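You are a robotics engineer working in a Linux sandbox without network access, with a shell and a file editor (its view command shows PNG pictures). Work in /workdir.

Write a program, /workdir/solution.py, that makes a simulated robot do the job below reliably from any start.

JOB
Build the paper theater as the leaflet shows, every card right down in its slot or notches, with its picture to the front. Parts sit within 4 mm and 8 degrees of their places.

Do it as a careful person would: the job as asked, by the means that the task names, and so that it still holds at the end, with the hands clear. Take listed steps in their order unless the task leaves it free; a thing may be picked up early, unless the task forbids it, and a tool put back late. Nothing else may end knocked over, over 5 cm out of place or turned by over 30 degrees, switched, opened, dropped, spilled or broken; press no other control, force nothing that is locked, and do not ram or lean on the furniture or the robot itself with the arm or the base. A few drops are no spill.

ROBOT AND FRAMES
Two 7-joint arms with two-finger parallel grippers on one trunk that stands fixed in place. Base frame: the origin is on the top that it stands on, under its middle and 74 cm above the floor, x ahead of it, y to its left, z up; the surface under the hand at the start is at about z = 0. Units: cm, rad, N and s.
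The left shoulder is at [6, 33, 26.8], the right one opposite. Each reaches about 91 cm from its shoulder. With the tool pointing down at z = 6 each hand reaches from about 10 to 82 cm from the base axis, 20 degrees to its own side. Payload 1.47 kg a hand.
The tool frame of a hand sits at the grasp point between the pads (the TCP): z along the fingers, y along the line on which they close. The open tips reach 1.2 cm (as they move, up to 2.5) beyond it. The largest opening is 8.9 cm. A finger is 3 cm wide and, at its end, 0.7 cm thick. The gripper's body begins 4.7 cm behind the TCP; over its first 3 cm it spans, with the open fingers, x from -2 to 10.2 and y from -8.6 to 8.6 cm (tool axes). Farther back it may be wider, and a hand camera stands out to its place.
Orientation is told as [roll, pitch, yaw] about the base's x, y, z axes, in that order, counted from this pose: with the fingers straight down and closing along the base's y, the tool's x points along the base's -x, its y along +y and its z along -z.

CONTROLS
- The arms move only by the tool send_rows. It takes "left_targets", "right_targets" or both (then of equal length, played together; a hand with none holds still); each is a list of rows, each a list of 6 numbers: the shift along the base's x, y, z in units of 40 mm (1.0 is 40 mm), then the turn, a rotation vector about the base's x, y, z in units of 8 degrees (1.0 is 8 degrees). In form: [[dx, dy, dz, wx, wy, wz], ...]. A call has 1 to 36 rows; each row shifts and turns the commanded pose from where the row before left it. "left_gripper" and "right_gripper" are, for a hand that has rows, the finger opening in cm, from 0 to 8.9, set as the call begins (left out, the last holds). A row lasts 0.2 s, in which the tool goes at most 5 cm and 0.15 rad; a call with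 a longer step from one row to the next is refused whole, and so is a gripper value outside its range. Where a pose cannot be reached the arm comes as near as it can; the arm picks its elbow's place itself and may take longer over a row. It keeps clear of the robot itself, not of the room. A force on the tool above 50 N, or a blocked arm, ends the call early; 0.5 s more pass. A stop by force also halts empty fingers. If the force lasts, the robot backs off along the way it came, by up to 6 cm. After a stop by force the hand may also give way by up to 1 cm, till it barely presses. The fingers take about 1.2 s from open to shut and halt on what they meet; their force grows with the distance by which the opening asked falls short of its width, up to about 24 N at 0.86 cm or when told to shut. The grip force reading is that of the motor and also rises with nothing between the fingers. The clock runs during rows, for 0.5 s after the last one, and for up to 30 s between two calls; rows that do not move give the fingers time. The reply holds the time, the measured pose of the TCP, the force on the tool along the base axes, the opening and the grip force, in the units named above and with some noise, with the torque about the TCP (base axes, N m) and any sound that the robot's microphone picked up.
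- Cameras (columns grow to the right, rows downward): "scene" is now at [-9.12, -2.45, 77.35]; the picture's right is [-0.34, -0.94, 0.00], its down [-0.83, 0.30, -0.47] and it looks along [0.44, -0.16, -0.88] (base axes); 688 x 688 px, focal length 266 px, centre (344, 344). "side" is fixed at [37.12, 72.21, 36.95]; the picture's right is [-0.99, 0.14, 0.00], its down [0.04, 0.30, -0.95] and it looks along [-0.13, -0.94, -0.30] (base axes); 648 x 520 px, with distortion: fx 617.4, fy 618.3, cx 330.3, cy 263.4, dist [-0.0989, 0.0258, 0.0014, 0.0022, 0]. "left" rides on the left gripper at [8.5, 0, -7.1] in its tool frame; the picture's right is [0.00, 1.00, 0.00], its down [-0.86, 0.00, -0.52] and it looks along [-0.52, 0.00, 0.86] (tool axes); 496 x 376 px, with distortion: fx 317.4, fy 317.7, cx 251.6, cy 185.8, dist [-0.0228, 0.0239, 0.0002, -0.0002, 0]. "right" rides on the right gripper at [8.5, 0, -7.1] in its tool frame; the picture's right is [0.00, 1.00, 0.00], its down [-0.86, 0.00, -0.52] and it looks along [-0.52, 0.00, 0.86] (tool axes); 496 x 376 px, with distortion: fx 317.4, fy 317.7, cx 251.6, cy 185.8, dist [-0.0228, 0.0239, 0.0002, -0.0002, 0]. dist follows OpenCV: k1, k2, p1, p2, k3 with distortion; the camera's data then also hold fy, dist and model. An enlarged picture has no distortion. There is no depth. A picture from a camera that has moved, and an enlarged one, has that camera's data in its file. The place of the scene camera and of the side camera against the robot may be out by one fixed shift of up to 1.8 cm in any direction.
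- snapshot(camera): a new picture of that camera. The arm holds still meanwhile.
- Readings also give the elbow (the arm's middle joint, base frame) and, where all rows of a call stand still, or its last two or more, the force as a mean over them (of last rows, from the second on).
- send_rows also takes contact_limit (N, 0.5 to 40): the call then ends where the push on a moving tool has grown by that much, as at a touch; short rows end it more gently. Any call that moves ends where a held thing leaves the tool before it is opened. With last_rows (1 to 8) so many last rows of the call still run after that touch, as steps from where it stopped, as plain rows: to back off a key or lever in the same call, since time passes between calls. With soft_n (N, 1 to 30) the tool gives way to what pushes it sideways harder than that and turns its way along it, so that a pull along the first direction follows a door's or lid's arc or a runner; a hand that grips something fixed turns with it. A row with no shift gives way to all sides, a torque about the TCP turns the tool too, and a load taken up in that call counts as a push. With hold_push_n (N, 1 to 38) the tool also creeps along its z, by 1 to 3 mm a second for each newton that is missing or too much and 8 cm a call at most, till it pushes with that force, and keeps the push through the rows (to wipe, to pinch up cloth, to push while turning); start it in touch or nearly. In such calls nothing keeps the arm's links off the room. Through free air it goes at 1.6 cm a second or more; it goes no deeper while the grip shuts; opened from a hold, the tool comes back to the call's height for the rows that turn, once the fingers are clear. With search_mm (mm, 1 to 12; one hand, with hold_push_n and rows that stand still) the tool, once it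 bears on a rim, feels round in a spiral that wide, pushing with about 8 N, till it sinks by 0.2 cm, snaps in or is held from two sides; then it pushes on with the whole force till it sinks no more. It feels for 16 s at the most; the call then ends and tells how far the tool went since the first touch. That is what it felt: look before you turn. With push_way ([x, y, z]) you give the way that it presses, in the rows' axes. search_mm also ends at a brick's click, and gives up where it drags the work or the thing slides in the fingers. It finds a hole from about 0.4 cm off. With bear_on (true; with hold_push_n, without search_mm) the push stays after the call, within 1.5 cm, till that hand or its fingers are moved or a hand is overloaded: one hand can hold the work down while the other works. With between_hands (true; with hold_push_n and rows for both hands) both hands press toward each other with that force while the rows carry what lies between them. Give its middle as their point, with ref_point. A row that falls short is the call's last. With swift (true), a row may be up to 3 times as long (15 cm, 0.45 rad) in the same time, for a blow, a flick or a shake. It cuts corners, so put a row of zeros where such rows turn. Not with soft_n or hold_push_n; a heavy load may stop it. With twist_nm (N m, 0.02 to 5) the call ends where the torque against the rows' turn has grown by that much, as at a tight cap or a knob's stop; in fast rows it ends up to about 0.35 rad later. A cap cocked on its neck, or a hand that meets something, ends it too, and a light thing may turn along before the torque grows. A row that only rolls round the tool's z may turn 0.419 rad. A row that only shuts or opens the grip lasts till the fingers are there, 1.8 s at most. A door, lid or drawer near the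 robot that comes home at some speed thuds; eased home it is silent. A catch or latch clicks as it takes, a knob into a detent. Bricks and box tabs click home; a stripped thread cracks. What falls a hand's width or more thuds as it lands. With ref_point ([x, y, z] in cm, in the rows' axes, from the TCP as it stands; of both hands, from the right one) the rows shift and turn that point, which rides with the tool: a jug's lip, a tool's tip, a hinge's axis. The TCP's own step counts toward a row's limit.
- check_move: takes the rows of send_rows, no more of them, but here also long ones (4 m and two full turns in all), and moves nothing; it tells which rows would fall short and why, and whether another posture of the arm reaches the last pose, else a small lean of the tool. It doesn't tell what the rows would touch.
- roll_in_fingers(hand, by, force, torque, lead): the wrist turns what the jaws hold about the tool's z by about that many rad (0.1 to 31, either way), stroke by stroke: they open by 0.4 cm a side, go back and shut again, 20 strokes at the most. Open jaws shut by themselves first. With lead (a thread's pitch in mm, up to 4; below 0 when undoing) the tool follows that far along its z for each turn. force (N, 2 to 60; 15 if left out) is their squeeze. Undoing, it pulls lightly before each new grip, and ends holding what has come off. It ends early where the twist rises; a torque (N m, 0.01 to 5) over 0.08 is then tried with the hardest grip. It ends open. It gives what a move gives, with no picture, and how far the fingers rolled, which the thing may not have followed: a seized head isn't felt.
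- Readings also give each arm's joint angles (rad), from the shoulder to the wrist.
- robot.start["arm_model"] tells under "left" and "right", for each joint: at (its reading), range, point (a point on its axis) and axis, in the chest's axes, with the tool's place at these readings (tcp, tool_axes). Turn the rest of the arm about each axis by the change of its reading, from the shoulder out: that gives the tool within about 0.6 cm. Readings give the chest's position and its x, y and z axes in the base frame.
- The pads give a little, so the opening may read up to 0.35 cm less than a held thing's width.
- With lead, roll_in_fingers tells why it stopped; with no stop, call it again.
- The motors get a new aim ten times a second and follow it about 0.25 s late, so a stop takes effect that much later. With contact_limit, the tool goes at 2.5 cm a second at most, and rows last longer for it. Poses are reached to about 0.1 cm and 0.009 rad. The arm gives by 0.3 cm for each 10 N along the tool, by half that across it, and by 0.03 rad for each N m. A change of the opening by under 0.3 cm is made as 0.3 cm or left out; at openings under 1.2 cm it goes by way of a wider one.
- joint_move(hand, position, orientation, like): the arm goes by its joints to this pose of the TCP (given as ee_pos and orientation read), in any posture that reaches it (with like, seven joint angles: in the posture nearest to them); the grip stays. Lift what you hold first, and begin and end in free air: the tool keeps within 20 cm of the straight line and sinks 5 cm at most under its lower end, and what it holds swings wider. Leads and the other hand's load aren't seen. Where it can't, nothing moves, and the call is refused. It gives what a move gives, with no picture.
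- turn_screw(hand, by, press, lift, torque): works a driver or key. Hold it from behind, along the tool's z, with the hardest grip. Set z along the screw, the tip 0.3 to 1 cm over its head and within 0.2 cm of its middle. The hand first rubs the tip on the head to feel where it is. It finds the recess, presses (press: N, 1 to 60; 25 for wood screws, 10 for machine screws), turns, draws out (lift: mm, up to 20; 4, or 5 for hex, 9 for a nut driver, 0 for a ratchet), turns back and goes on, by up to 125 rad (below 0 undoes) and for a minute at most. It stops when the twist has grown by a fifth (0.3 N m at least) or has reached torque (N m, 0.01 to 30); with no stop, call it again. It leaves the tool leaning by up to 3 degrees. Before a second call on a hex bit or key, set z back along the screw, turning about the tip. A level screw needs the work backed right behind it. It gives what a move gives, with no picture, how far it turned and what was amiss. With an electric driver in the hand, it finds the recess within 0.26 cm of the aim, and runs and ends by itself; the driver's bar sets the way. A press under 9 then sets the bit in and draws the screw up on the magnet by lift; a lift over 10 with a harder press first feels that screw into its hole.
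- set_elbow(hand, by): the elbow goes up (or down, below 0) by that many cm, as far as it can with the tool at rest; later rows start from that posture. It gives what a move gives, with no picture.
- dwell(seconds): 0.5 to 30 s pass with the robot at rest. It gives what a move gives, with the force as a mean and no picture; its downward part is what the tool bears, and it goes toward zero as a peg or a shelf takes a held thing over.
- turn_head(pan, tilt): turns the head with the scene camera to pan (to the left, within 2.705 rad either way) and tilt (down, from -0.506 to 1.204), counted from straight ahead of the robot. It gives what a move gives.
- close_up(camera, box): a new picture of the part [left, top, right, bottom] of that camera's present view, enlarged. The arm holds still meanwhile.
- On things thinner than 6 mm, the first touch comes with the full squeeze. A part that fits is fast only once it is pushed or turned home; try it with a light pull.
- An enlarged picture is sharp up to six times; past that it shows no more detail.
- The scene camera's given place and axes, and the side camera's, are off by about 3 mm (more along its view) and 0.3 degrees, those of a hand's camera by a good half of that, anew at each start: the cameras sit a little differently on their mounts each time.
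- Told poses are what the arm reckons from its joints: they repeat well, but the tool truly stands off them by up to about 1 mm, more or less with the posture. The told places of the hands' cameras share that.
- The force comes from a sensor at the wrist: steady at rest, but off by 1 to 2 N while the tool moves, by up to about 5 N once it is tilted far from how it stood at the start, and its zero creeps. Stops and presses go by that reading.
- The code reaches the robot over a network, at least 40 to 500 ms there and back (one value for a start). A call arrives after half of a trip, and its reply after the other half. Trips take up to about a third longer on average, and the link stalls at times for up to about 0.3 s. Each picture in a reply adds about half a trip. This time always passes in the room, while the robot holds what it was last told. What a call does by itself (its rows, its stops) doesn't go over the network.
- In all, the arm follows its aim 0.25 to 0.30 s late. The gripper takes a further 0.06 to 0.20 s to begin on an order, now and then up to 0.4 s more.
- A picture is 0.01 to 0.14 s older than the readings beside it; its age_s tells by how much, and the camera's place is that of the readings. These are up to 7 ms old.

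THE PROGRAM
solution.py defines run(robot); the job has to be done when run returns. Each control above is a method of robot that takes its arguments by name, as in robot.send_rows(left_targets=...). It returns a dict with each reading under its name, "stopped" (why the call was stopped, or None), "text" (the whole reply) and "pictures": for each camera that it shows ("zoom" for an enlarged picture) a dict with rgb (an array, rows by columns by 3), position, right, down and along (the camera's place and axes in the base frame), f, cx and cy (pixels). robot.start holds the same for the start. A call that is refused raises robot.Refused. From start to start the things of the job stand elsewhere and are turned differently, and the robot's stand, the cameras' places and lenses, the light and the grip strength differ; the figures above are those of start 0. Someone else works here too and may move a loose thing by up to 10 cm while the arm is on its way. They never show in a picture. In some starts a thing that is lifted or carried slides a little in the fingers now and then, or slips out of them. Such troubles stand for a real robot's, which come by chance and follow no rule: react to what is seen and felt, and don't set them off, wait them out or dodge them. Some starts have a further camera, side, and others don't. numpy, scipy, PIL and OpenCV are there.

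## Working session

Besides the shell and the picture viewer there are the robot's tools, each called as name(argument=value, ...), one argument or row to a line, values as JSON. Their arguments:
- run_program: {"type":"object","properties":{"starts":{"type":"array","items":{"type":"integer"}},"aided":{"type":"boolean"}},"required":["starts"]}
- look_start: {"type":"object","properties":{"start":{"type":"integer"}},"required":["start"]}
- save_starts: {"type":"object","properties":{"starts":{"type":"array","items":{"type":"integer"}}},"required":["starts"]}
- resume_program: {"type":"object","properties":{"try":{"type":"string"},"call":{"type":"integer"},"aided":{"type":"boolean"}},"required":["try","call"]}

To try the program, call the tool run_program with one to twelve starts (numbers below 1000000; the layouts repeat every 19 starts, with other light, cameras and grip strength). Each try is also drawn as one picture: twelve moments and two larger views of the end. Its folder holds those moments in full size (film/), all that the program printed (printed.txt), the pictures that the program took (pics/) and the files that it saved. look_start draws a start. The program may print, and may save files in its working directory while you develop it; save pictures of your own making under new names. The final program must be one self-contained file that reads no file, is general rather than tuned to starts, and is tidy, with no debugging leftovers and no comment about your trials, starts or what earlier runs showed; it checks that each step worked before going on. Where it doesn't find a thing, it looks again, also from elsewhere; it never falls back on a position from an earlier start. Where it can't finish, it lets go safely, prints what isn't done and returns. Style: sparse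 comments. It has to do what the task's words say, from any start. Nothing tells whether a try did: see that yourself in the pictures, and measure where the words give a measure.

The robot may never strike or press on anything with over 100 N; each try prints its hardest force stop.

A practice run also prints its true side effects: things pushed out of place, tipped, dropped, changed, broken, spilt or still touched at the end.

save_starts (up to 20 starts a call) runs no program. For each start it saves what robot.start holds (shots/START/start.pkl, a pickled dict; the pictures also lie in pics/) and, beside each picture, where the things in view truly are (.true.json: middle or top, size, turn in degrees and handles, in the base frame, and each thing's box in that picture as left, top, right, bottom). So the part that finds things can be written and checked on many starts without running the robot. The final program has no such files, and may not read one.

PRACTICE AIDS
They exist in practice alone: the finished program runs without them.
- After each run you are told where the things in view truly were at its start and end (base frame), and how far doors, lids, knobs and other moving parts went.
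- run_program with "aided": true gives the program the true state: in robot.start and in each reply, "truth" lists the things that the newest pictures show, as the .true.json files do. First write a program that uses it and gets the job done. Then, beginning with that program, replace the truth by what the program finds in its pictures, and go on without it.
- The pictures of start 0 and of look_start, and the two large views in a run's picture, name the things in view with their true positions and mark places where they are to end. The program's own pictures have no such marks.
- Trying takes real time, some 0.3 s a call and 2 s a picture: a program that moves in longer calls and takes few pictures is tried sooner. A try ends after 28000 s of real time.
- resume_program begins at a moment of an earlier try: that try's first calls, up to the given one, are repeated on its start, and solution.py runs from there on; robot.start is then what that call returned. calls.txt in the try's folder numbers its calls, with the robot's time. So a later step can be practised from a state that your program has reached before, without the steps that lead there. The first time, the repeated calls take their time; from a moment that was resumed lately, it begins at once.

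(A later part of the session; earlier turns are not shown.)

```bash
cd /workdir && cat src/c_vision3.py; cat dev/wrap.py; cat dev/mk.py; cat dev/x_drop.py
```

```text
# ---------------------------------------------------------------- getting hold of a fallen card

MAP_CELL = 0.25
MAP = np.stack(np.meshgrid(np.arange(-30, 74, MAP_CELL), np.arange(-76, 76, MAP_CELL), 0, indexing="ij"), -1)[:, :, 0]
FEET = ((0, 0, 5.7), (6, 33, 7.7), (6, -33, 7.7))
HEADINGS = 24
AWKWARD = 16

Grasp = namedtuple("Grasp", "cost plan tool opening")
Slide = namedtuple("Slide", "cost hand station tools opening motion")


def table_edge(overview):
    """How far forward the table's front edge lies."""
    x, y = np.arange(3, -28, -0.1), np.r_[-20:-11, 12:21]
    strange = overview.at(np.stack(np.broadcast_arrays(x[None], y[:, None], 0), -1), overview.strange)[1]
    rough = x[np.argmax(np.median(strange, axis=0) > 0)]
    edges = Edges(np.stack(np.broadcast_arrays(rough, y, 0), 1), np.tile([1.0, 0, 0], (len(y), 1)))
    _, off, shows = nearest_edges(overview.view, np.eye(4), edges, None, 0.7)
    return rough + np.median(off[shows]) if shows.any() else -np.inf


def map_cells(points):
    cells = np.rint((points[..., :2] - MAP[0, 0, :2]) / MAP_CELL).astype(int)
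    return tuple(np.clip(cells[..., axis], 0, MAP.shape[axis] - 1) for axis in (0, 1))


def distance_to(mask):
    return cv2.distanceTransform((~mask).astype(np.uint8), cv2.DIST_L2, 5) * MAP_CELL


@functools.cache
def hand_points(opening, step):
    """Points all over the gripper's surface."""
    points = []
    for box in hand_boxes(opening) + np.tile([-0.08, 0.08], 3):
        axes = [np.linspace(a, b, 2 + int((b - a) / step)) for a, b in box.reshape(3, 2)]
        grid = np.stack(np.meshgrid(*axes), -1).reshape(-1, 3)
        points.append(grid[((grid == box[0::2]) | (grid == box[1::2])).any(1)])
    return np.vstack(points)


class Terrain:
    """How high things stand on the table: the known ones, and whatever else the sightings show."""

    def __init__(self, boards, cards, sightings, fallen=np.zeros((0, 3))):
        self.boards, self.edge = boards, table_edge(sightings[0])
        bare, covered, under_card = np.zeros((3, *MAP.shape[:2]), bool)
        for sighting in sightings:
            in_sight, strange = sighting.at(MAP, sighting.strange)
            bare |= in_sight & (strange < -0.5)
            covered |= in_sight & (strange > 0.5)
        under_card[map_cells(fallen)] = True
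        to_feet = np.min([norm(MAP[..., :2] - (x, y)) - radius for x, y, radius in FEET], 0)
        things = covered & ~bare & ~grown(under_card, 13) & (to_feet > 1) & (MAP[..., 0] > self.edge + 0.8)
        things = grown(~grown(~things, 5), 5)
        tops = np.zeros(things.shape, np.float32)
        for card in cards:
            points = apply(card.berth.pose, card.fine)
            np.maximum.at(tops, map_cells(points), points[:, 2] + 0.1)
        self.heights = np.max([top_under(boards, MAP), cv2.dilate(tops, np.ones((3, 3))), 3.0 * (to_feet < 0),
                               things * np.minimum(10 + 1.2 * distance_to(~things), 27)], 0).astype(np.float32)
        self.heights[MAP[..., 0] < self.edge] = -70
        self.highest = cv2.dilate(self.heights, cv2.getStructuringElement(cv2.MORPH_ELLIPSE, (37, 37)))

    def under(self, points):
        return self.heights[map_cells(points)]

    def around(self, points):
        return self.highest[map_cells(points)]

    def clearance(self, tools, opening, step=0.6):
        """How high the gripper is above all things, for each of its poses."""
        tools = np.asarray(tools)
        points = hand_points(opening, step) @ tools[..., :3, :3].swapaxes(-1, -2) + tools[..., None, :3, 3]
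        return (points[..., 2] - self.under(points)).min(-1)


@functools.cache
def all_grips(card):
    """The usual grips, and others all round the outline that give the pads enough to hold."""
    grips, flat = list(card.grips), card.fine[:, ::2]
    for lean in np.radians(np.arange(-165, 181, 15)):
        axes = np.array([(math.cos(lean), -math.sin(lean)), (-math.sin(lean), -math.cos(lean))])
        across, along = axes @ flat.T
        for aside in np.linspace(across.min() + 0.7, across.max() - 0.7, 2 * int(np.ptp(across) / 2.4) + 1):
            beneath = along[np.abs(across - aside) < 1.4]
            for depth in (2.1, 1.6, 1.2):
                tip = beneath.min() + depth
                area, (u, z) = 0.04 * (beneath < tip).sum(), (aside, tip) @ axes
                leverage = abs(aside - axes[0] @ card.centre[::2])
                if area > 1.2:
                    grips.append(Grip(u, z, lean, 1.5 + 2 * min(abs(lean), 1.5) + 0.25 * leverage
                                      + 0.8 * short_of(area, 4) + 1.5 * short_of(depth, 2)))
    body = hand_boxes(1)[14:]
    return [grip for grip in grips
            if max(box_distance(body, apply(holding(grip, flip), card.points)) for flip in (0, np.pi)) > 0.3]


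def cheapest_ways(costs, start, turn_length):
    """From a start in a grid of costs by heading, x and y: the cost of getting to each node, and the node before."""
    nodes = np.arange(costs.size).reshape(costs.shape)
    links = []
    for step in ((1, 0, 0), (0, 1, 0), (0, 0, 1), (0, 1, 1), (0, 1, -1)):
        weights = (costs + np.roll(costs, step, (0, 1, 2))) / 2 * (turn_length if step[0] else math.hypot(*step))
        usable = np.isfinite(weights)
        links.append((weights[usable], nodes[usable], np.roll(nodes, step, (0, 1, 2))[usable]))
    weights, heads, tails = map(np.concatenate, zip(*links))
    graph = csr_matrix((weights, (heads, tails)), (costs.size,) * 2)
    totals, before = dijkstra(graph, directed=False, indices=nodes[start], return_predecessors=True)
    return totals.reshape(costs.shape), before


class Salvage:
    """Plans for a card that lies at some pose: to take it by its faces, or to slide it to the table's edge for that."""

    def __init__(self, planner, card, pose, terrain, failed):
        self.planner, self.card, self.pose, self.terrain, self.failed = planner, card, pose, terrain, failed
        self.centre = apply(pose, card.centre)
        self.landing = functools.cache(self.best_landing)

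    def best_landing(self, hand, grip, flip):
        hold = holding(grip, flip)
        if abs(grip.lean) > deg(80) or hold[0, 2] < -0.1:
            return Landing(AWKWARD, None, None, None)
        return self.planner.landing(self.card, hand, hold, self.card.seats, self.card.rests, AWKWARD)

    def hand_cost(self, hand):
        return 0.06 * norm(self.centre - self.planner.arms[hand].points[0])

    def doubt(self, hand, tool):
        """What speaks against a tool pose because ones like it have failed."""
        return sum(6 * (norm((tool - other)[:3, 3]) < 2.5 and norm(rotvec(inverse(other) @ tool)) < 0.4)
                   + (hand == its_hand) for its_hand, other in self.failed)

    def approach(self, hand, tool, card_pose, opening):
        """The station for moving the open fingers over a card's edge; its cost tells of any crowding."""
        points = apply(card_pose, self.card.points)
        local = apply(inverse(tool), points)
        back = tool @ shift(z=local[np.abs(local[:, 0]) < 2, 2].min() - TIP - 1.2)
        way = [tool, (tool + back) / 2] + [shift(z=up) @ back for up in (0, 2, 5, 9, 14)]
        gap = self.terrain.clearance(way, opening).min()
        if gap < 0 or min(box_distance(hand_boxes(opening), apply(inverse(pose), points)) for pose in way) < 0.35:
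            return Station(99, back, None)
        station = self.planner.station(hand, back, max(CRUISE + 5 - back[2, 3], 5), self.terrain, [tool])
        return station._replace(cost=station.cost + 8 * short_of(gap, 0.3))

    def grasp(self):
        """The best way to take the card as it lies; one that leads to no berth is awkward."""
        options = []
        for grip in all_grips(self.card):
            for flip in (0, np.pi):
                hold = holding(grip, flip)
                cost = grip.cost + AWKWARD * (abs(grip.lean) > deg(80) or hold[0, 2] < -0.1)
                for pitch, opening in ((0, 1.7), (20, 1.9), (-20, 1.9), (40, 2.2), (-40, 2.2)):
                    tool = self.pose @ inverse(hold) @ shift(z=TIP - 0.6) @ turn(x=deg(pitch)) @ shift(z=0.6 - TIP)
                    if tool[2, 2] < 0.3 and self.terrain.clearance(tool, opening, 20) > 0:
                        options += [(cost + (pitch / 16) ** 2 + self.hand_cost(hand) + self.doubt(hand, tool),
                                     hand, grip, flip, tool, opening) for hand in HANDS]
        best = Grasp(TOO_COSTLY, None, None, None)
        for cost, hand, grip, flip, tool, opening in sorted(options, key=lambda option: option[0])[:600]:
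            if cost + 1 >= best.cost:
                break
            pick = self.approach(hand, tool, self.pose, opening)
            if cost + pick.cost < best.cost:
                landing = self.landing(hand, grip, flip)
                cost += pick.cost + (landing.cost if cost < AWKWARD or landing.berth else 0)
                plan = Plan(cost, hand, holding(grip, flip), pick, landing)
                best = min(best, Grasp(cost, plan, tool, opening), key=by_cost)
        return best

    def edge_goals(self, hand):
        """Poses of the card, part way over the table's edge, at which a level hand takes it well; y is left open."""
        goals, leans = [], set()
        for grip in sorted(all_grips(self.card), key=by_cost):
            for flip in (0, np.pi):
                hold = holding(grip, flip)
                face_up = hold[1, 1] * self.pose[2, 1]
                tool = (shift(self.terrain.edge - 0.55, 0, HALF_THICK) @ turn(y=np.pi / 2)
                        @ turn(z=math.copysign(np.pi / 2, face_up)) @ shift(z=-TIP))
                firm = apply(tool @ hold, self.card.centre)[0] > self.terrain.edge + 0.8
                if firm and len(goals) < 4 and grip.lean not in leans and self.landing(hand, grip, flip).berth:
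                    leans.add(grip.lean)
                    goals.append((grip.cost + self.landing(hand, grip, flip).cost, tool, tool @ hold))
        return goals

    def sliding_costs(self, nodes):
        """What it costs to have the card at nodes of the map, by its heading, and how much of it is on obstacles."""
        terrain, rim = self.terrain, apply(self.pose, self.card.points)
        blocked = terrain.heights > 0.3
        for board in terrain.boards:
            if rim[:, 2].min() > board.top - 0.3 and top_under([board], self.centre):
                blocked &= (top_under([board], MAP) == 0) | (terrain.heights > board.top + 0.3)
        nearness = short_of(distance_to(blocked), 1.6) ** 2 + 3 * blocked
        overlaps = np.zeros((2, HEADINGS, *blocked[nodes].shape))
        for k in range(HEADINGS):
            footprint = np.zeros((101, 101), np.float32)
            flat = apply(turn(z=2 * np.pi * k / HEADINGS) @ shift(*-self.centre) @ self.pose, self.card.fine)
            footprint[tuple(np.rint(flat[:, :2].T / MAP_CELL).astype(int) + 50)] = MAP_CELL ** 2
            overlaps[:, k] = [cv2.filter2D(np.float32(field), -1, footprint)[nodes] for field in (blocked, nearness)]
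        inside = MAP[nodes][..., 0] - terrain.edge
        costs = (1 + np.maximum(overlaps[1], 0) + 0.3 * short_of(distance_to(terrain.heights > 6)[nodes], 8)
                 + 2 * short_of(inside, 4) + np.where(inside > 0.2, 0, np.inf))
        costs[:, [0, -1]] = costs[:, :, [0, -1]] = np.inf
        return costs, overlaps[0]

    def way_to_edge(self):
        """Motions that take the card, about a cm at a time, along the best way to the table's edge."""
        cell = map_cells(self.centre)
        nodes = tuple(slice(index % 4, None, 4) for index in cell)
        start, places = (0, cell[0] // 4, cell[1] // 4), MAP[nodes][..., :2]
        costs, overlap = self.sliding_costs(nodes)
        costs[overlap > 0.3 + overlap[start] * (norm(places - self.centre[:2]) < 9)] = np.inf
        totals, before = cheapest_ways(costs, start, 2 * np.pi / HEADINGS * (2 + self.card.half_width / 3))
        ends = []
        for hand in HANDS:
            for cost, tool, goal in self.edge_goals(hand):
                x, y, _ = apply(goal, self.card.centre)
                heading = wrap(yaw_of(goal) - yaw_of(self.pose))
                k, row = round(heading * HEADINGS / 2 / np.pi) % HEADINGS, np.abs(places[:, 0, 0] - x - 0.3).argmin()
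                for column in np.flatnonzero(np.isfinite(totals[k, row]) & (places[0, :, 1] * self.planner.arms[hand].side > 0)):
                    along = shift(y=places[0, column, 1] - y)
                    ends.append((totals[k, row, column] + 8 * cost, hand, along @ tool, along @ goal, heading, (k, row, column)))
        for _, hand, tool, goal, heading, node in sorted(ends, key=lambda end: end[0])[:60]:
            if self.approach(hand, tool, goal, 1.7).cost + self.doubt(hand, tool) < 6:
                way, index = [(heading, *apply(goal, self.card.centre)[:2])], np.ravel_multi_index(node, costs.shape)
                while (index := before[index]) >= 0:
                    k, row, column = np.unravel_index(index, costs.shape)
                    way.append((2 * np.pi * k / HEADINGS, *places[row, column]))
                way = np.array(way[:max(len(way) - 1, 1)] + [(0, *self.centre[:2])])[::-1]
                way[:, 0] = np.unwrap(way[:, 0])
                way[1:-1] = gaussian_filter1d(way, 1.5, axis=0, mode="nearest")[1:-1]
                return np.array([planar(x, y, yaw) @ shift(*-self.centre[:2]) for yaw, x, y in way])
        return None

    def presses(self):
        """Ways for both fingertips to bear on the card: their cost, the tool's pose, its opening and the two spots."""
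        card = self.card
        firm = cv2.erode(np.pad(card.mask, 50), np.ones((6, 6)))
        for opening, angle in itertools.product((0, 2.5, 6), np.radians(np.arange(0, 360, 30))):
            apart = (opening / 2 + 0.36) * np.array([math.cos(angle), 0, math.sin(angle)])
            pairs = card.inside[:, None] + [apart, -apart]
            columns, rows = np.rint(pairs[..., ::2] * 10 + (150, 50)).astype(int).T
            spots = apply(self.pose, pairs[firm[rows, columns].all(0)]) + (0, 0, HALF_THICK)
            hollow = (spots[..., 2] - self.terrain.under(spots)).max(1) - 2 * HALF_THICK
            costs = 0.3 * norm(spots.mean(1) - self.centre) + 3 * short_of(-hollow, -0.15) + 3 / (1 + opening)
            usable = np.flatnonzero((hollow < 1.3) & (np.ptp(spots[..., 2], axis=1) < 0.2))
            for k in {*spread_over(usable, 7), usable[costs[usable].argmin()]} if len(usable) else ():
                x, y, _ = spots[k, 0] - spots[k, 1]
                for lean in np.radians([0, 25, -25]):
                    tool = (shift(*spots[k].mean(0)) @ turn(z=math.atan2(y, x) - np.pi / 2) @ turn(y=lean)
                            @ shift(-1.3 * np.sign(lean)) @ TOOL_DOWN @ shift(z=-TIP))
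                    yield costs[k] + 6 * abs(lean), tool, opening, spots[k]

    def slide(self):
        """The best press for sliding the card some way; the last bit, to the very edge, is a slide of its own."""
        motions = self.way_to_edge() if abs(self.pose[2, 1]) > 0.75 else None
        if motions is None:
            return None
        if len(motions) > 9:
            motions = motions[:-4]
        if abs(self.pose[2, 1]) < 0.997:
            clear = [self.terrain.under(apply(motion @ self.pose, self.card.points)).max() < 0.3 for motion in motions]
            motions = motions[:np.argmax(clear + [True]) + 4]
        options = []
        for cost, tool, opening, spots in self.presses():
            levels = self.terrain.under(spots @ motions[:, :3, :3].swapaxes(1, 2) + motions[:, None, :3, 3] - (0.3, 0, 0))
            going = (np.abs(levels - levels[0]).max(1) < 0.2) & (self.terrain.clearance(motions @ shift(z=0.5) @ tool, opening, 1.6) > 0)
            reach = np.argmin(np.r_[going, False])
            for count in {reach, reach // 2, reach // 4} - {0, 1}:
                left_out = 12 * (1 - count / len(motions)) + 8 / count
                options += [(cost + left_out + self.hand_cost(hand) + self.doubt(hand, tool), hand, motions[:count], tool, opening)
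                            for hand in HANDS]
        best = Slide(TOO_COSTLY, *[None] * 5)
        for cost, hand, motions, tool, opening in sorted(options, key=lambda option: option[0])[:200]:
            if cost + 1 >= best.cost:
                break
            tools = motions @ tool
            if self.terrain.clearance(shift(z=0.5) @ tools, opening).min() > 0:
                station = self.planner.station(hand, tool, CRUISE + 3 - tool[2, 3], self.terrain, tools[::-3][::-1])
                best = min(best, Slide(cost + station.cost, hand, station, tools, opening, motions[-1]), key=by_cost)
        return best if best.hand else None


def laying_station(planner, terrain, card, hand, hold):
    """The station for setting a held card down aslant where the table is bare, so that it comes to lie flat."""
    room = distance_to((terrain.heights > 0.3) | (terrain.heights < 0))
    points, options = apply(hold, card.points), []
    for yaw, tilt in itertools.product(np.radians(np.arange(0, 360, 30)), (deg(45), -deg(45))):
        tool = turn(z=yaw) @ turn(x=tilt) @ TOOL_DOWN
        lowest = apply(tool, np.vstack([points, hand_points(3, 20)]))[:, 2].min()
        tool = shift(*-apply(tool @ hold, card.centre)[:2], 0.5 - lowest) @ tool
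        lying = apply(tool, points * (1, 1, 1.4) - (0, 0, 0.4 * points[:, 2].max()))
        for x, y in itertools.product(range(4, 25, 4), range(-24, 25, 4)):
            crowding = short_of(room[map_cells(lying + (x, y, 0))].min(), 4)
            options.append((crowding ** 2 + 0.1 * math.hypot(x - 8, y - 16 * planner.arms[hand].side), shift(x, y) @ tool))
    best = Station(TOO_COSTLY, None, None)
    for cost, tool in sorted(options, key=lambda option: option[0]):
        if cost + 1 >= best.cost:
            break
        away = tool @ shift(z=-7)
        if terrain.clearance([tool, away, shift(z=4) @ tool], 3).min() > 0:
            station = planner.station(hand, tool, CRUISE, terrain, [away])
            best = min(best, station._replace(cost=cost + station.cost), key=by_cost)
    if best.posture is None:
        raise Trouble("there is no room to lay the card down")
    return best


# ======== development wrapper (not part of the final program)
import pickle, traceback, time, base64
np.set_printoptions(precision=3, suppress=True, linewidth=220)
DEV = dict(cards=None, resume=None, extra=None)
class Proxy:
    def __init__(s, robot):
        s._r = robot; s.start = robot.start; s.Refused = robot.Refused; s.log = []; s.t = 0; s.truth = {}; s.n = 0; s.npic = 0
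    def __getattr__(s, name):
        def f(**k):
            s.n += 1
            try: r = getattr(s._r, name)(**k)
            except s.Refused as e:
                print('   REFUSED #%d' % s.n, name, k.get('hand'), np.round(k.get('like', 0), 2), e); s.log.append((s.n, name, k, {'refused': str(e)})); raise
            s.t = r.get('t', s.t)
            s.npic += len(r.get('pictures') or {})
            slim = {a: b for a, b in r.items() if a != 'pictures'}
            slim['pictures'] = {c: {a: b for a, b in p.items() if a != 'rgb'} for c, p in (r.get('pictures') or {}).items()}
            s.log.append((s.n, name, k, slim))
            if r.get('stopped') and 'as much as was asked' not in r['stopped']: print('   STOP #%d' % s.n, name, r['stopped'][:200])
            for key in r:
                if 'out of reach' in key: print('   SHORT #%d' % s.n, r[key][:150])
                if 'sound' in key or 'hear' in key: print('   SOUND #%d' % s.n, key, r[key])
            return r
        return f
def boards(b): return dict(base=b.base, sky=b.holders[0], arch=b.holders[1])
def fp(p): return '(%.2f %.2f %.2f°)' % (p[0, 3], p[1, 3], math.degrees(yaw_of(p)))
def wrap_method(cls, name, after):
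    orig = getattr(cls, name)
    def f(self, *a, **k):
        try: r = orig(self, *a, **k)
        except Exception as e:
            if not hasattr(e, 'told'): e.told = 1; print('   ! #%d %s: %s %s' % (PX.n, name, type(e).__name__, e))
            raise
        if after: after(self, r, *a, **k)
        return r
    setattr(cls, name, f)
_fit_board, _fit_card, _camera_fix = fit_board, fit_card, camera_fix
LAST = {}; FITS = []
def fit_board(view, board, pose, cards, reach):
    r = _fit_board(view, board, pose, cards, reach); LAST['b'] = (r, inverse(pose) @ r.pose, reach)
    FITS.append(('board', PX.npic, [k for k, b in boards(BD).items() if b is board][0], view.pose, pose, [(c.name, l) for c, l in cards], reach, tuple(r), np.packbits(view.clear))); return r
def fit_card(view, card, pose, *a, **k):
    r = _fit_card(view, card, pose, *a, **k); LAST['c'] = r if LAST.get('cn') != PX.n or r.quality > LAST['c'].quality else LAST['c']; LAST['cn'] = PX.n
    FITS.append(('card', PX.npic, card.name, view.pose, pose, a, k, tuple(r), np.packbits(view.clear))); return r
def camera_fix(*a):
    r = _camera_fix(*a); print('  camera_fix', r[0][:3, 3], rotvec(r[0]) * 1000, fp(r[1].pose), 'q%.2f n%d' % r[1][1:]); return r
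def _look(self, r, hand, board, *a, **k):
    f, d, reach = LAST['b']; print('  #%d look %s q%.2f n%d reach %g d%s' % (PX.n, fp(board.pose), f.quality, f.count, reach, fp(d)))
def _show(self, r, *a):
    d = inverse(self.plan.hold) @ self.hold; print('  #%d show q%.2f d' % (PX.n, LAST['c'].quality), d[[0, 2], 3], '%.2f°' % math.degrees(rotvec(d)[1]), 'raw', np.round((inverse(self.rig.tool(self.hand) @ self.plan.hold) @ LAST['c'].pose)[[0, 2], 3], 2))
def _plan(self, p, card, *a):
    LAST['hold'] = p.hold; t = inverse(p.hold)
    print('== %s #%d t%.0f %s cost %.1f lean %.0f u %.1f' % (card.name, PX.n, PX.t, p.hand, p.cost, math.degrees(math.atan2(-t[0, 2], -t[2, 2])), t[0, 3]))
    STATES[PX.n] = snapshot_state(BD)
STATES = {}
def snapshot_state(b):
    return pickle.dumps(dict(boards={k: v.pose for k, v in boards(b).items()}, cards=[('base' if c.berth in c.seats else 'holder' if c.berth else 'loose', c.berth.local if c.berth else None) for c in b.cards], mount=b.mount_error, head=b.head_error,
        extra={k: getattr(b, k) for k in SAVED if hasattr(b, k)}, headview={k: (v if k not in ('rgb', 'clear') else None) for k, v in b.rig.head.__dict__.items()}))
SAVED = ('last_held',)
def restore_state(b, blob):
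    d = pickle.loads(base64.b64decode(blob))
    for k, v in d['boards'].items(): boards(b)[k].pose = v
    for c, (bo, pl) in zip(b.cards, d['cards']): c.berth, c.home = (None if bo == 'loose' else min(c.seats + c.rests, key=lambda s: np.abs(s.local - pl).sum())), bo == 'base'
    b.mount_error, b.head_error = d['mount'], d['head']; b.__dict__.update(d.get('extra', {}))
    b.rig.head = View(PX.start['pictures']['scene']); b.rig.head.__dict__.update({k: v for k, v in d['headview'].items() if v is not None})
_line = Rig.line
def line(self, hand, poses, pace=2.5, limit=None, rest=0):
    r = _line(self, hand, poses, pace, limit, rest)
    if pace < 0.3 or not r:
        hold = BD.hold if BD.card is not None else np.eye(4)
        e = inverse(poses[-1] @ hold) @ self.tool(hand) @ hold
        print('    #%d line %s z%.2f err' % (PX.n, 'ok  ' if r else 'STOP', (self.tool(hand) @ hold)[2, 3]), np.round(e[:3, 3], 2), np.round(rotvec(e) * 1000), 'F', self.state[hand + '_ft_force'], self.opening(hand), limit)
    return r
Rig.line = line
_swing = Rig.swing
def swing(self, hand, pose, posture):
    r = _swing(self, hand, pose, posture); d = self.joints(hand) - posture
    if np.abs(d).max() > 0.4: print('    #%d swing posture off' % PX.n, d)
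    return r
Rig.swing = swing
wrap_method(Builder, 'look', _look); wrap_method(Builder, 'show', _show); wrap_method(Planner, 'plan', _plan)
wrap_method(Builder, 'search', lambda s, r, v, b: r and print('  #%d found' % PX.n, b.name, fp(b.pose)))
wrap_method(Builder, 'calibrate', lambda s, r, h: print('  head', h, apply(s.head_error[h], (15, 0, 29)) - (15, 0, 29), rotvec(s.head_error[h]) * 1000))
for _n in ('advance', 'calibrate_mount', 'find'): wrap_method(Builder, _n, None)
wrap_method(Builder, 'feed_in', lambda s, r, *a: print('  fed %.2f' % r))
wrap_method(Builder, 'press_home', lambda s, r, *a: print('  pressed %.2f' % r))
wrap_method(Planner, 'press_plan', lambda s, r, *a: print('  press with', r[0], 'yaw %.0f cost %.1f' % (math.degrees(yaw_of(inverse(r[1]) @ TOOL_DOWN)), r[2].cost)))
def report(truth):
    b = [t for t in truth if t['name'] == 'theater base']
    if not b: return print('NO BASE IN TRUTH')
    pose = planar(*b[0]['centre'][:2], deg(b[0]['yaw'])); out = []; bad = 0
    mine = BD.base.pose
    if mine is not None and abs(wrap(yaw_of(mine) - yaw_of(pose))) < deg(0.7) and norm((mine - pose)[:2, 3]) < 0.15: pose = planar(*b[0]['centre'][:2], yaw_of(mine))
    for c in BD.cards:
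        want = apply(c.seats[0].local, (0, 0, c.height / 2)); key = 'notched rail' if 'rail' in c.name else c.name
        ts = [t for t in truth if t['name'].startswith(key)]
        if not ts: out.append(c.name + ' ?'); continue
        t = min(ts, key=lambda t: norm(apply(inverse(pose), t['centre']) - want)); e = apply(inverse(pose), t['centre']) - want
        a = math.degrees(wrap(deg(t['yaw']) - yaw_of(pose @ c.seats[0].local))); a = (a + 90) % 180 - 90 if 'rail' in c.name else a
        ok = norm(e) < 0.4 and abs(a) < 8 and t['tilt'] < 8; bad += not ok
        out.append('%s%s %.2f %.2f %.2f y%.0f t%d' % ('' if ok else 'BAD ', c.name.split()[0], *e, a, t['tilt']))
    print('TRUTH bad=%d:' % bad, ' | '.join(out))
_init = Builder.__init__
def init(self, robot):
    global BD
    _init(self, robot); BD = self
    if DEV['resume']:
        restore_state(self, DEV['resume']); self.prepare = lambda: None
Builder.__init__ = init
_advance = Builder.advance
def advance(self, card):
    if card.home or (DEV['cards'] is not None and self.cards.index(card) not in DEV['cards']): return True
    r = _advance(self, card)
    if r and DEV['extra']: DEV['extra'](self, card)
    return r
Builder.advance = advance
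_run = run
def run(robot):
    global PX
    PX = Proxy(robot)
    if DEV['resume'] and 'arm_model' not in robot.start: PX.start = {**pickle.loads(base64.b64decode(DEV['start'])), **{k: v for k, v in robot.start.items() if k != 'pictures'}}
    if DEV['resume']: PX.start = dict(PX.start); PX.start['pictures'] = {'scene': dict(rgb=np.zeros((688, 688, 3), np.uint8), right=[1,0,0], down=[0,1,0], along=[0,0,1], position=[0,0,0], f=1, cx=1, cy=1)}
    t0 = time.process_time(); import sys; out = sys.stdout; sys.stdout = open('log.txt', 'w', buffering=1)
    try: _run(PX)
    except Trouble as e: print('GAVE UP', e)
    except Exception: traceback.print_exc(file=__import__('sys').stdout)
    finally:
        try:
            BD.head_view(apply(BD.base.pose, corners((-12, 12, -10, 10, 0, 17))), 'left')
            if 'truth' in BD.rig.state: report(BD.rig.state['truth'])
        except Exception: traceback.print_exc(file=__import__('sys').stdout)
        print('END t%.0f calls %d pics %d cpu %.0f' % (PX.t, PX.n, PX.npic, time.process_time() - t0))
        sys.stdout = out; print(' '.join(l[:60].strip() for l in open('log.txt') if l.startswith(('TRUTH bad', 'Not fin', 'Traceback', 'END')))[:200])
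        pickle.dump(dict(log=PX.log, states=STATES, fits=FITS, start={k: v for k, v in PX.start.items() if k != 'pictures'}), open('log.pkl', 'wb'))
#!/usr/bin/env python3
# mk.py [final] [cards=0,1] [resume=run:call] [extra=file]
import sys,glob,pickle,base64
code=''.join(open(f).read() for f in sorted(glob.glob('/workdir/src/*.py')))
a=dict(x.split('=') if '=' in x else (x,1) for x in sys.argv[1:])
if 'final' not in a:
    code+=open('/workdir/dev/wrap.py').read()
    if 'cards' in a: code+="DEV['cards']=[%s]\n"%a['cards']
    if 'resume' in a:
        run,call=a['resume'].split(':'); d=pickle.load(open(glob.glob(f'/workdir/runs/{run}*/log.pkl')[0],'rb'))
        code+="DEV['resume']=%r\nDEV['start']=%r\n"%(base64.b64encode(d['states'][int(call)]),base64.b64encode(pickle.dumps({k:d['start'][k] for k in ('arm_model',)})))
    if 'extra' in a: code+=open(a['extra']).read()
compile(code,'solution.py','exec'); open('/workdir/solution.py','w').write(code); print(len(code.splitlines()),'lines')

RNG = np.random.default_rng()
def let_slip(b, toward=None):
    h = b.hand; row = np.zeros(6)
    if toward is not None:
        way = toward[:3, 3] - b.rig.tool(h)[:3, 3]; row[:3] = way / max(norm(way), 8) * RNG.uniform(1, 3.5) / 4
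    b.rig.rows(h, [row] * 3, 0.62); b.rig.aim[h] = b.rig.tool(h)
    b.rig.rows(h, [np.zeros(6)] * 3); b.rig.fingers(h, 0)
    b.check_grip()
def maybe_drop(b, stage, posture=None):
    if b.card is None or DROPS.get(b.card.name, (None,))[0] != stage: return
    _, f = DROPS.pop(b.card.name); h = b.hand; print('  HARNESS drop', stage, '%.2f' % f)
    if stage == 'lift':
        lowest = b.planner.gaps(h, b.rig.joints(h)[None], b.load(h))[2][0]
        b.rig.rise(h, (CRUISE - lowest) * (0.45 + 0.55 * f)); return let_slip(b)
    q = b.rig.joints(h); arm = b.planner.arms[h]
    _travel(b, h, q + f * (posture - q)); let_slip(b, arm.tool_poses((q + min(f + 0.2, 1) * (posture - q))[None])[0])
_travel, _clear = Builder.travel, Builder.clear_upward
def travel(self, hand, posture):
    if self.load(hand) is not None:
        maybe_drop(self, 'show' if any(s.posture is posture for s in self.shows[hand]) else 'base', posture)
    return _travel(self, hand, posture)
def clear_upward(self, hand):
    if self.load(hand) is not None: maybe_drop(self, 'lift')
    return _clear(self, hand)
Builder.travel, Builder.clear_upward = travel, clear_upward
NAMES = [c.name for c in make_kit()[2]]
def random_drops(names, p=(0.4, 0.3, 0.3)): return {n: (RNG.choice(['lift', 'show', 'base'], p=p), RNG.uniform(0, 1)) for n in names}
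DROPS = {}
```

```bash
cd /workdir && cat dev/t_find.py dev/ds.py dev/t_salv.py dev/t_face.py dev/brief.sh dev/x_data.py; ls tries 2>/dev/null | head -50; ls
```

```text
import sys,time; sys.path.insert(0,'/workdir/dev')
from ds import *
S=src('d'); D={d['id'][9:]:d for d in samples('01[78]*')}
keys=[k for k in sys.argv[2:]] or [k for k in D if k not in('4:0','27:5','31:4')]
part=sys.argv[1]
if part in '01': keys=keys[int(part)::2]
def sightings(d,use):
    base,H,C,card=world(S,d); P=S.Planner(d['start'],base,C); boards=[base,*H]
    sph=np.vstack([S.MAST_SPHERES]+[P.arms[h].spheres(d['joints'][h][None])[0][:3] for h in S.HANDS])+(0,0,0,1)
    out=[]; import types,os
    REF=pickle.load(open('/workdir/dev/ref.pkl','rb')) if os.path.exists('/workdir/dev/ref.pkl') else {}
    run,i=d['id'][9:].split(':')
    for j in range(int(i)):
        k='%s:%d'%(run,j)
        if k in REF:
            for c in C:
                if c.name==D[k]['card']: c.berth=types.SimpleNamespace(pose=REF[k])
    for v in d['views'][1:]:
        if v.get('k',-1) not in use: continue
        s2=sph if 'k' in v else np.vstack([sph]+[P.arms[h].spheres(d['joints'][h][None])[0]+(0,0,0,1.5) for h in S.HANDS])
        out.append(S.Sighting(view(S,v),boards,[k for k in C if k.berth],s2,d['at']))
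    return card,boards,out
def overview(d):
    import types
    k=d['id'][9:].split(':')[0]+':0'; d=D[k]; base,H,C,card=world(S,d); P=S.Planner(d['start'],base,C)
    card.berth=types.SimpleNamespace(pose=pickle.load(open('/workdir/dev/ref.pkl','rb'))[k])
    sph=np.vstack([S.MAST_SPHERES]+[P.arms[h].spheres(d['joints'][h][None])[0] for h in S.HANDS])+(0,0,0,1)
    return S.Sighting(view(S,d['views'][0]),[base,*H],[k for k in C if k.berth],sph,np.array([25,0,0]))
if __name__=='__main__':
  res={}; ALL={}
  for key in keys:
    d=D[key]; t=time.time(); card,boards,sg=sightings(d,(-1,0,1,2,3))
    h=S.Hunt(card,d['at'],boards,overview(d))
    for s in sg: h.add(s)
    t1=time.time(); cand=list(h.candidates()); t2=time.time(); fits=[h.fitted(p) for p,s in cand]
    ref=S.apply(pickle.load(open('/workdir/dev/ref.pkl','rb'))[key],card.points[::7])
    def err(p): return S.norm(S.apply(p,card.points)[None]-ref[:,None]).min(1).max()
    rows=sorted([(f.quality+s/3,s,f.quality,f.count,err(f.pose),i) for i,((p,s),f) in enumerate(zip(cand,fits))],reverse=True)
    good=[r for r in rows if r[4]<0.75]; bad=[r for r in rows if r[4]>1.5]; fm=lambda r:'%.2f s%.2f q%.2f n%d e%.1f i%d'%r[0] if r else '-'
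    print(key,card.name[:8],'OK  ' if rows[0][4]<0.75 else 'FAIL best '+fm(rows)+' good',fm(good),' | bad',fm(bad),flush=True); res[key]=fits[rows[0][5]].pose; ALL[key]=(cand,[tuple(f) for f in fits]); pickle.dump(ALL,open(f'/tmp/all{part}.pkl','wb'))
  print('times %.1f %.1f %.1f'%(t1-t,t2-t1,time.time()-t2)); pickle.dump(res,open(f'/tmp/found{part}.pkl','wb'))
import sys,glob,pickle,cv2,numpy as np
sys.path.insert(0,'/workdir/dev')
from layouts import *
from mont import mont
np.set_printoptions(precision=2,suppress=True,linewidth=220)
def samples(pattern='*'):
    out=[]
    for f in sorted(glob.glob(f'/workdir/runs/{pattern}/data.pkl')):
        for i,d in enumerate(pickle.load(open(f,'rb'))): d['id']=f.split('/')[-2]+':%d'%i; out.append(d)
    return out
def rgb(v): return cv2.imdecode(v['png'],1)
def view(S,v):
    im=rgb(v); w=S.View(dict(rgb=im,right=[1,0,0],down=[0,1,0],along=[0,0,1],position=[0,0,0],f=1,cx=1,cy=1))
    w.pose,w.focal,w.centre,w.lens=v['pose'],v['focal'],v['centre'],v['lens']; w.clear=np.unpackbits(v['clear'])[:w.clear.size].reshape(w.clear.shape); return w
def world(S,d):
    base,H,C=S.make_kit(); st=pickle.loads(d['state']); B=dict(base=base,sky=H[0],arch=H[1])
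    for k,v in st['boards'].items(): B[k].pose=v
    for c,(bo,pl) in zip(C,st['cards']): c.berth=None if bo=='loose' else min(c.seats+c.rests,key=lambda s:np.abs(s.local-pl).sum())
    return base,H,C,[c for c in C if c.name==d['card']][0]
if __name__=='__main__':
    D=samples(sys.argv[1]); ims=[]
    for d in D:
        print(d['id'],d['card'],d['truth'] and {k:d['truth'][k] for k in ('centre','yaw','tilt','foot_top_z')})
        vs=[cv2.resize(rgb(v)[:,:,::-1],(380,380) if i<2 else (380,288),interpolation=cv2.INTER_AREA) for i,v in enumerate(d['views'])]
        ims+=vs+[np.zeros((9,9,3),np.uint8)]*(5-len(vs))
    cv2.imwrite('/tmp/m.png',mont(ims,5))
import sys; KEYS=sys.argv[1:]; sys.argv=['','x']; sys.path.insert(0,'/workdir/dev')
from t_find import *
REF={**pickle.load(open('/workdir/dev/ref.pkl','rb'))}; ims=[]
for key in KEYS or keys:
    d=D[key]; base,H,C,card=world(S,d); P=S.Planner(d['start'],base,C); _,boards,sg=sightings(d,(-1,0,1)); pose=REF[key]; t=time.time()
    T=S.Terrain(boards,[c for c in C if c.berth],[overview(d)]+sg,S.apply(pose,card.fine)); sv=S.Salvage(P,card,pose,T,[]); t1=time.time()
    g=sv.grasp(); t2=time.time(); txt='-'
    if g.plan:
        h=S.inverse(g.plan.hold); pit=np.degrees(np.arcsin((S.inverse(pose)@g.tool)[1,2]))
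        txt='%s c%.1f lean %.0f tip(%.1f %.1f) pitch %.0f -> %s'%(g.plan.hand,g.cost,np.degrees(np.arctan2(-h[0,2],-h[2,2])),*S.apply(h,(0,0,S.TIP))[::2],pit,g.plan.landing.berth and g.plan.landing.berth.board.name[:7])
    s=sv.slide() if not(g.plan and g.plan.landing.berth) else None
    print(key,card.name[:7],'edge %.2f'%T.edge,txt,'| slide',s and '%s c%.1f n%d o%.1f lean %.0f'%(s.hand,s.cost,len(s.tools),s.opening,np.degrees(np.arccos(-s.tools[0][2,2]))),'t %.1f %.1f %.1f'%(t1-t,t2-t1,time.time()-t2),flush=True)
    if not(g.plan and g.plan.landing.berth):
        im=np.clip(60+T.heights*12,0,255).astype(np.uint8)[...,None].repeat(3,2); m=sv.way_to_edge() if abs(pose[2,1])>0.75 else None
        pl=lambda p,c: cv2.polylines(im,[np.array(S.map_cells(S.apply(p,S.upright(card.loops[0])))[::-1]).T.astype(np.int32).copy()],True,c,1)
        for M in (m[::-4] if m is not None else []): pl(M@pose,(0,200,255))
        pl(pose,(0,0,255))
        if s: pl(s.motion@pose,(0,255,0))
        im=im[30:370,70:540][::-1,::-1].copy(); cv2.putText(im,key,(2,14),0,0.5,(0,0,255)); ims.append(im)
pickle.dump(ims,open('/tmp/ims%d.pkl'%(len(KEYS)%2),'wb'))
import sys,json; sys.argv=['','x']; sys.path.insert(0,'/workdir/dev')
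from t_find import *
from rl import Run
C={c.name:c for c in S.make_kit()[2]}; out={}
def busy(w,card,pose,sg=None):
    grid=S.apply(pose,S.upright(np.stack(np.meshgrid(np.arange(200)/10-10,np.arange(150)/10),-1),np.sign(w.eye(pose)[1])*0.15))
    col,clear=w.sample(grid)
    if sg: clear&=sg.at(grid)[0]
    inner=cv2.erode((card.mask*clear).astype(np.uint8),np.ones((5,5)),borderValue=0)>0
    if inner.sum()<0.3*(cv2.erode(card.mask,np.ones((5,5)))>0).sum(): return None
    col=np.log(col[inner]+8); off=col-np.median(col,0); sh=off.mean(1); ch=S.norm(off-sh[:,None])
    return np.r_[np.percentile(ch,[85,93]),np.percentile(np.abs(sh),[85,93]),np.percentile(np.hypot(ch,0.25*sh),[90])]
nm=lambda c:c.name.replace('left ','').replace('right ','')[:6]
for f in sorted(glob.glob('/workdir/runs/01[78]*/log.pkl')):
    R=Run(f.split('/')[-2]); best={}
    for F in R.fits:
        if F[0]=='card' and F[7][1]>0.8: best[F[1]]=F
    for npic,F in best.items():
        w=R.fitview(S,F); card=C[F[2]]; pose=F[7][0]; b=busy(w,card,pose)
        if b is not None: out.setdefault((nm(card),'front' if w.eye(pose)[1]<0 else 'back'),[]).append(b)
for k in sorted(out): a=np.array(out[k])*100; print(k,len(a),(a.min(0) if k[1]=='front' else a.max(0)).round(0))
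F={**pickle.load(open('/tmp/found0.pkl','rb')),**pickle.load(open('/tmp/found1.pkl','rb'))}
for key in keys:
    if key in ('3:1','20:0','28:4','31:2','31:3') or 'rail' in D[key]['card']: continue
    card,boards,sg=sightings(D[key],range(-1,7)); r={0:[],1:[]}
    for s in sg:
        e=s.view.eye(F[key]@S.shift(z=card.height/2)); b=busy(s.view,card,F[key],s) if abs(e[1])>0.45*S.norm(e) else None
        if b is not None: r[int(e[1]<0)].append(int(b[-1]*100))
    print(key,nm(card),r[1],r[0],end=' ; ')
#!/bin/bash
d=$(ls -d /workdir/runs/$1* | head -1); f=$d/log.txt; [ -f $f ] || f=$d/printed.txt
grep -v -E '^\s+(File|return|try:|self\.|r = |~|\^|Builder|above|raise|if not|like)|look .*reach 0|^Traceback|^$|^\.$' $f | cut -c1-${2:-170}

DATA = []
def truth_card(b, card):
    key = 'notched rail' if 'rail' in card.name else card.name
    ts = [t for t in b.rig.state['truth'] if t['name'].startswith(key)]
    if 'rail' in card.name:
        other = [c for c in b.cards if 'rail' in c.name and c is not card][0]
        if other.berth: ts = [t for t in ts if norm(np.array(t['centre']) - apply(other.berth.pose, (0, 0, 1.7))) > 0.8]
    return ts[0] if ts else None
def shot(v): return dict(pose=v.pose, focal=v.focal, centre=v.centre, lens=v.lens, clear=np.packbits(v.clear), png=cv2.imencode('.png', v.rgb.astype(np.uint8))[1])
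def capture(b, card, how):
    hand = b.hand; at = b.last_held; aim = np.r_[at[:2], 2]
    b.park(*HANDS)
    views = [shot(b.head_view(corners((-10, 55, -55, 50, 0, 0)), hand))]
    t = truth_card(b, card)
    views.append(shot(b.head_view(aim + corners((-20, 20, -20, 20, 0, 0)), hand)))
    t = truth_card(b, card) or t; joints = {h: b.rig.joints(h) for h in HANDS}
    h = 'left' if aim[1] > 0 else 'right'
    b.rig.fingers(h, WIDE_OPEN)
    for k, az in enumerate((0, 90, 180, 270, 315, 200, 60)):
        st = b.planner.view_station(h, np.array(t['centre']) if t and k > 3 else aim, deg(az))
        if st.cost > TOO_COSTLY: print('no view', az); continue
        try: b.go(h, st)
        except Trouble: continue
        b.rig.rows(h, [np.zeros(6)]); views.append(dict(shot(b.own_view(h)), k=k)); t = truth_card(b, card) or t
    print('DROP', how, card.name, 'at', at, '->', t and (t['centre'], t['yaw'], t['tilt'], t['foot_top_z']), len(views))
    DATA.append(dict(card=card.name, how=how, at=at, truth=t, views=views, state=snapshot_state(b), joints=joints, start={k: PX.start[k] for k in ('arm_model', 'chest position', 'chest axes')}))
    pickle.dump(DATA, open('data.pkl', 'wb'))
def recover(self, card):
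    STATES[PX.n] = snapshot_state(self); print('  drop state #%d' % PX.n)
    capture(self, card, 'slip'); card.home = True
    raise Trouble('skipped')
Builder.recover = recover
bak
dev
pics
runs
shots
solution.py
src
start0
```

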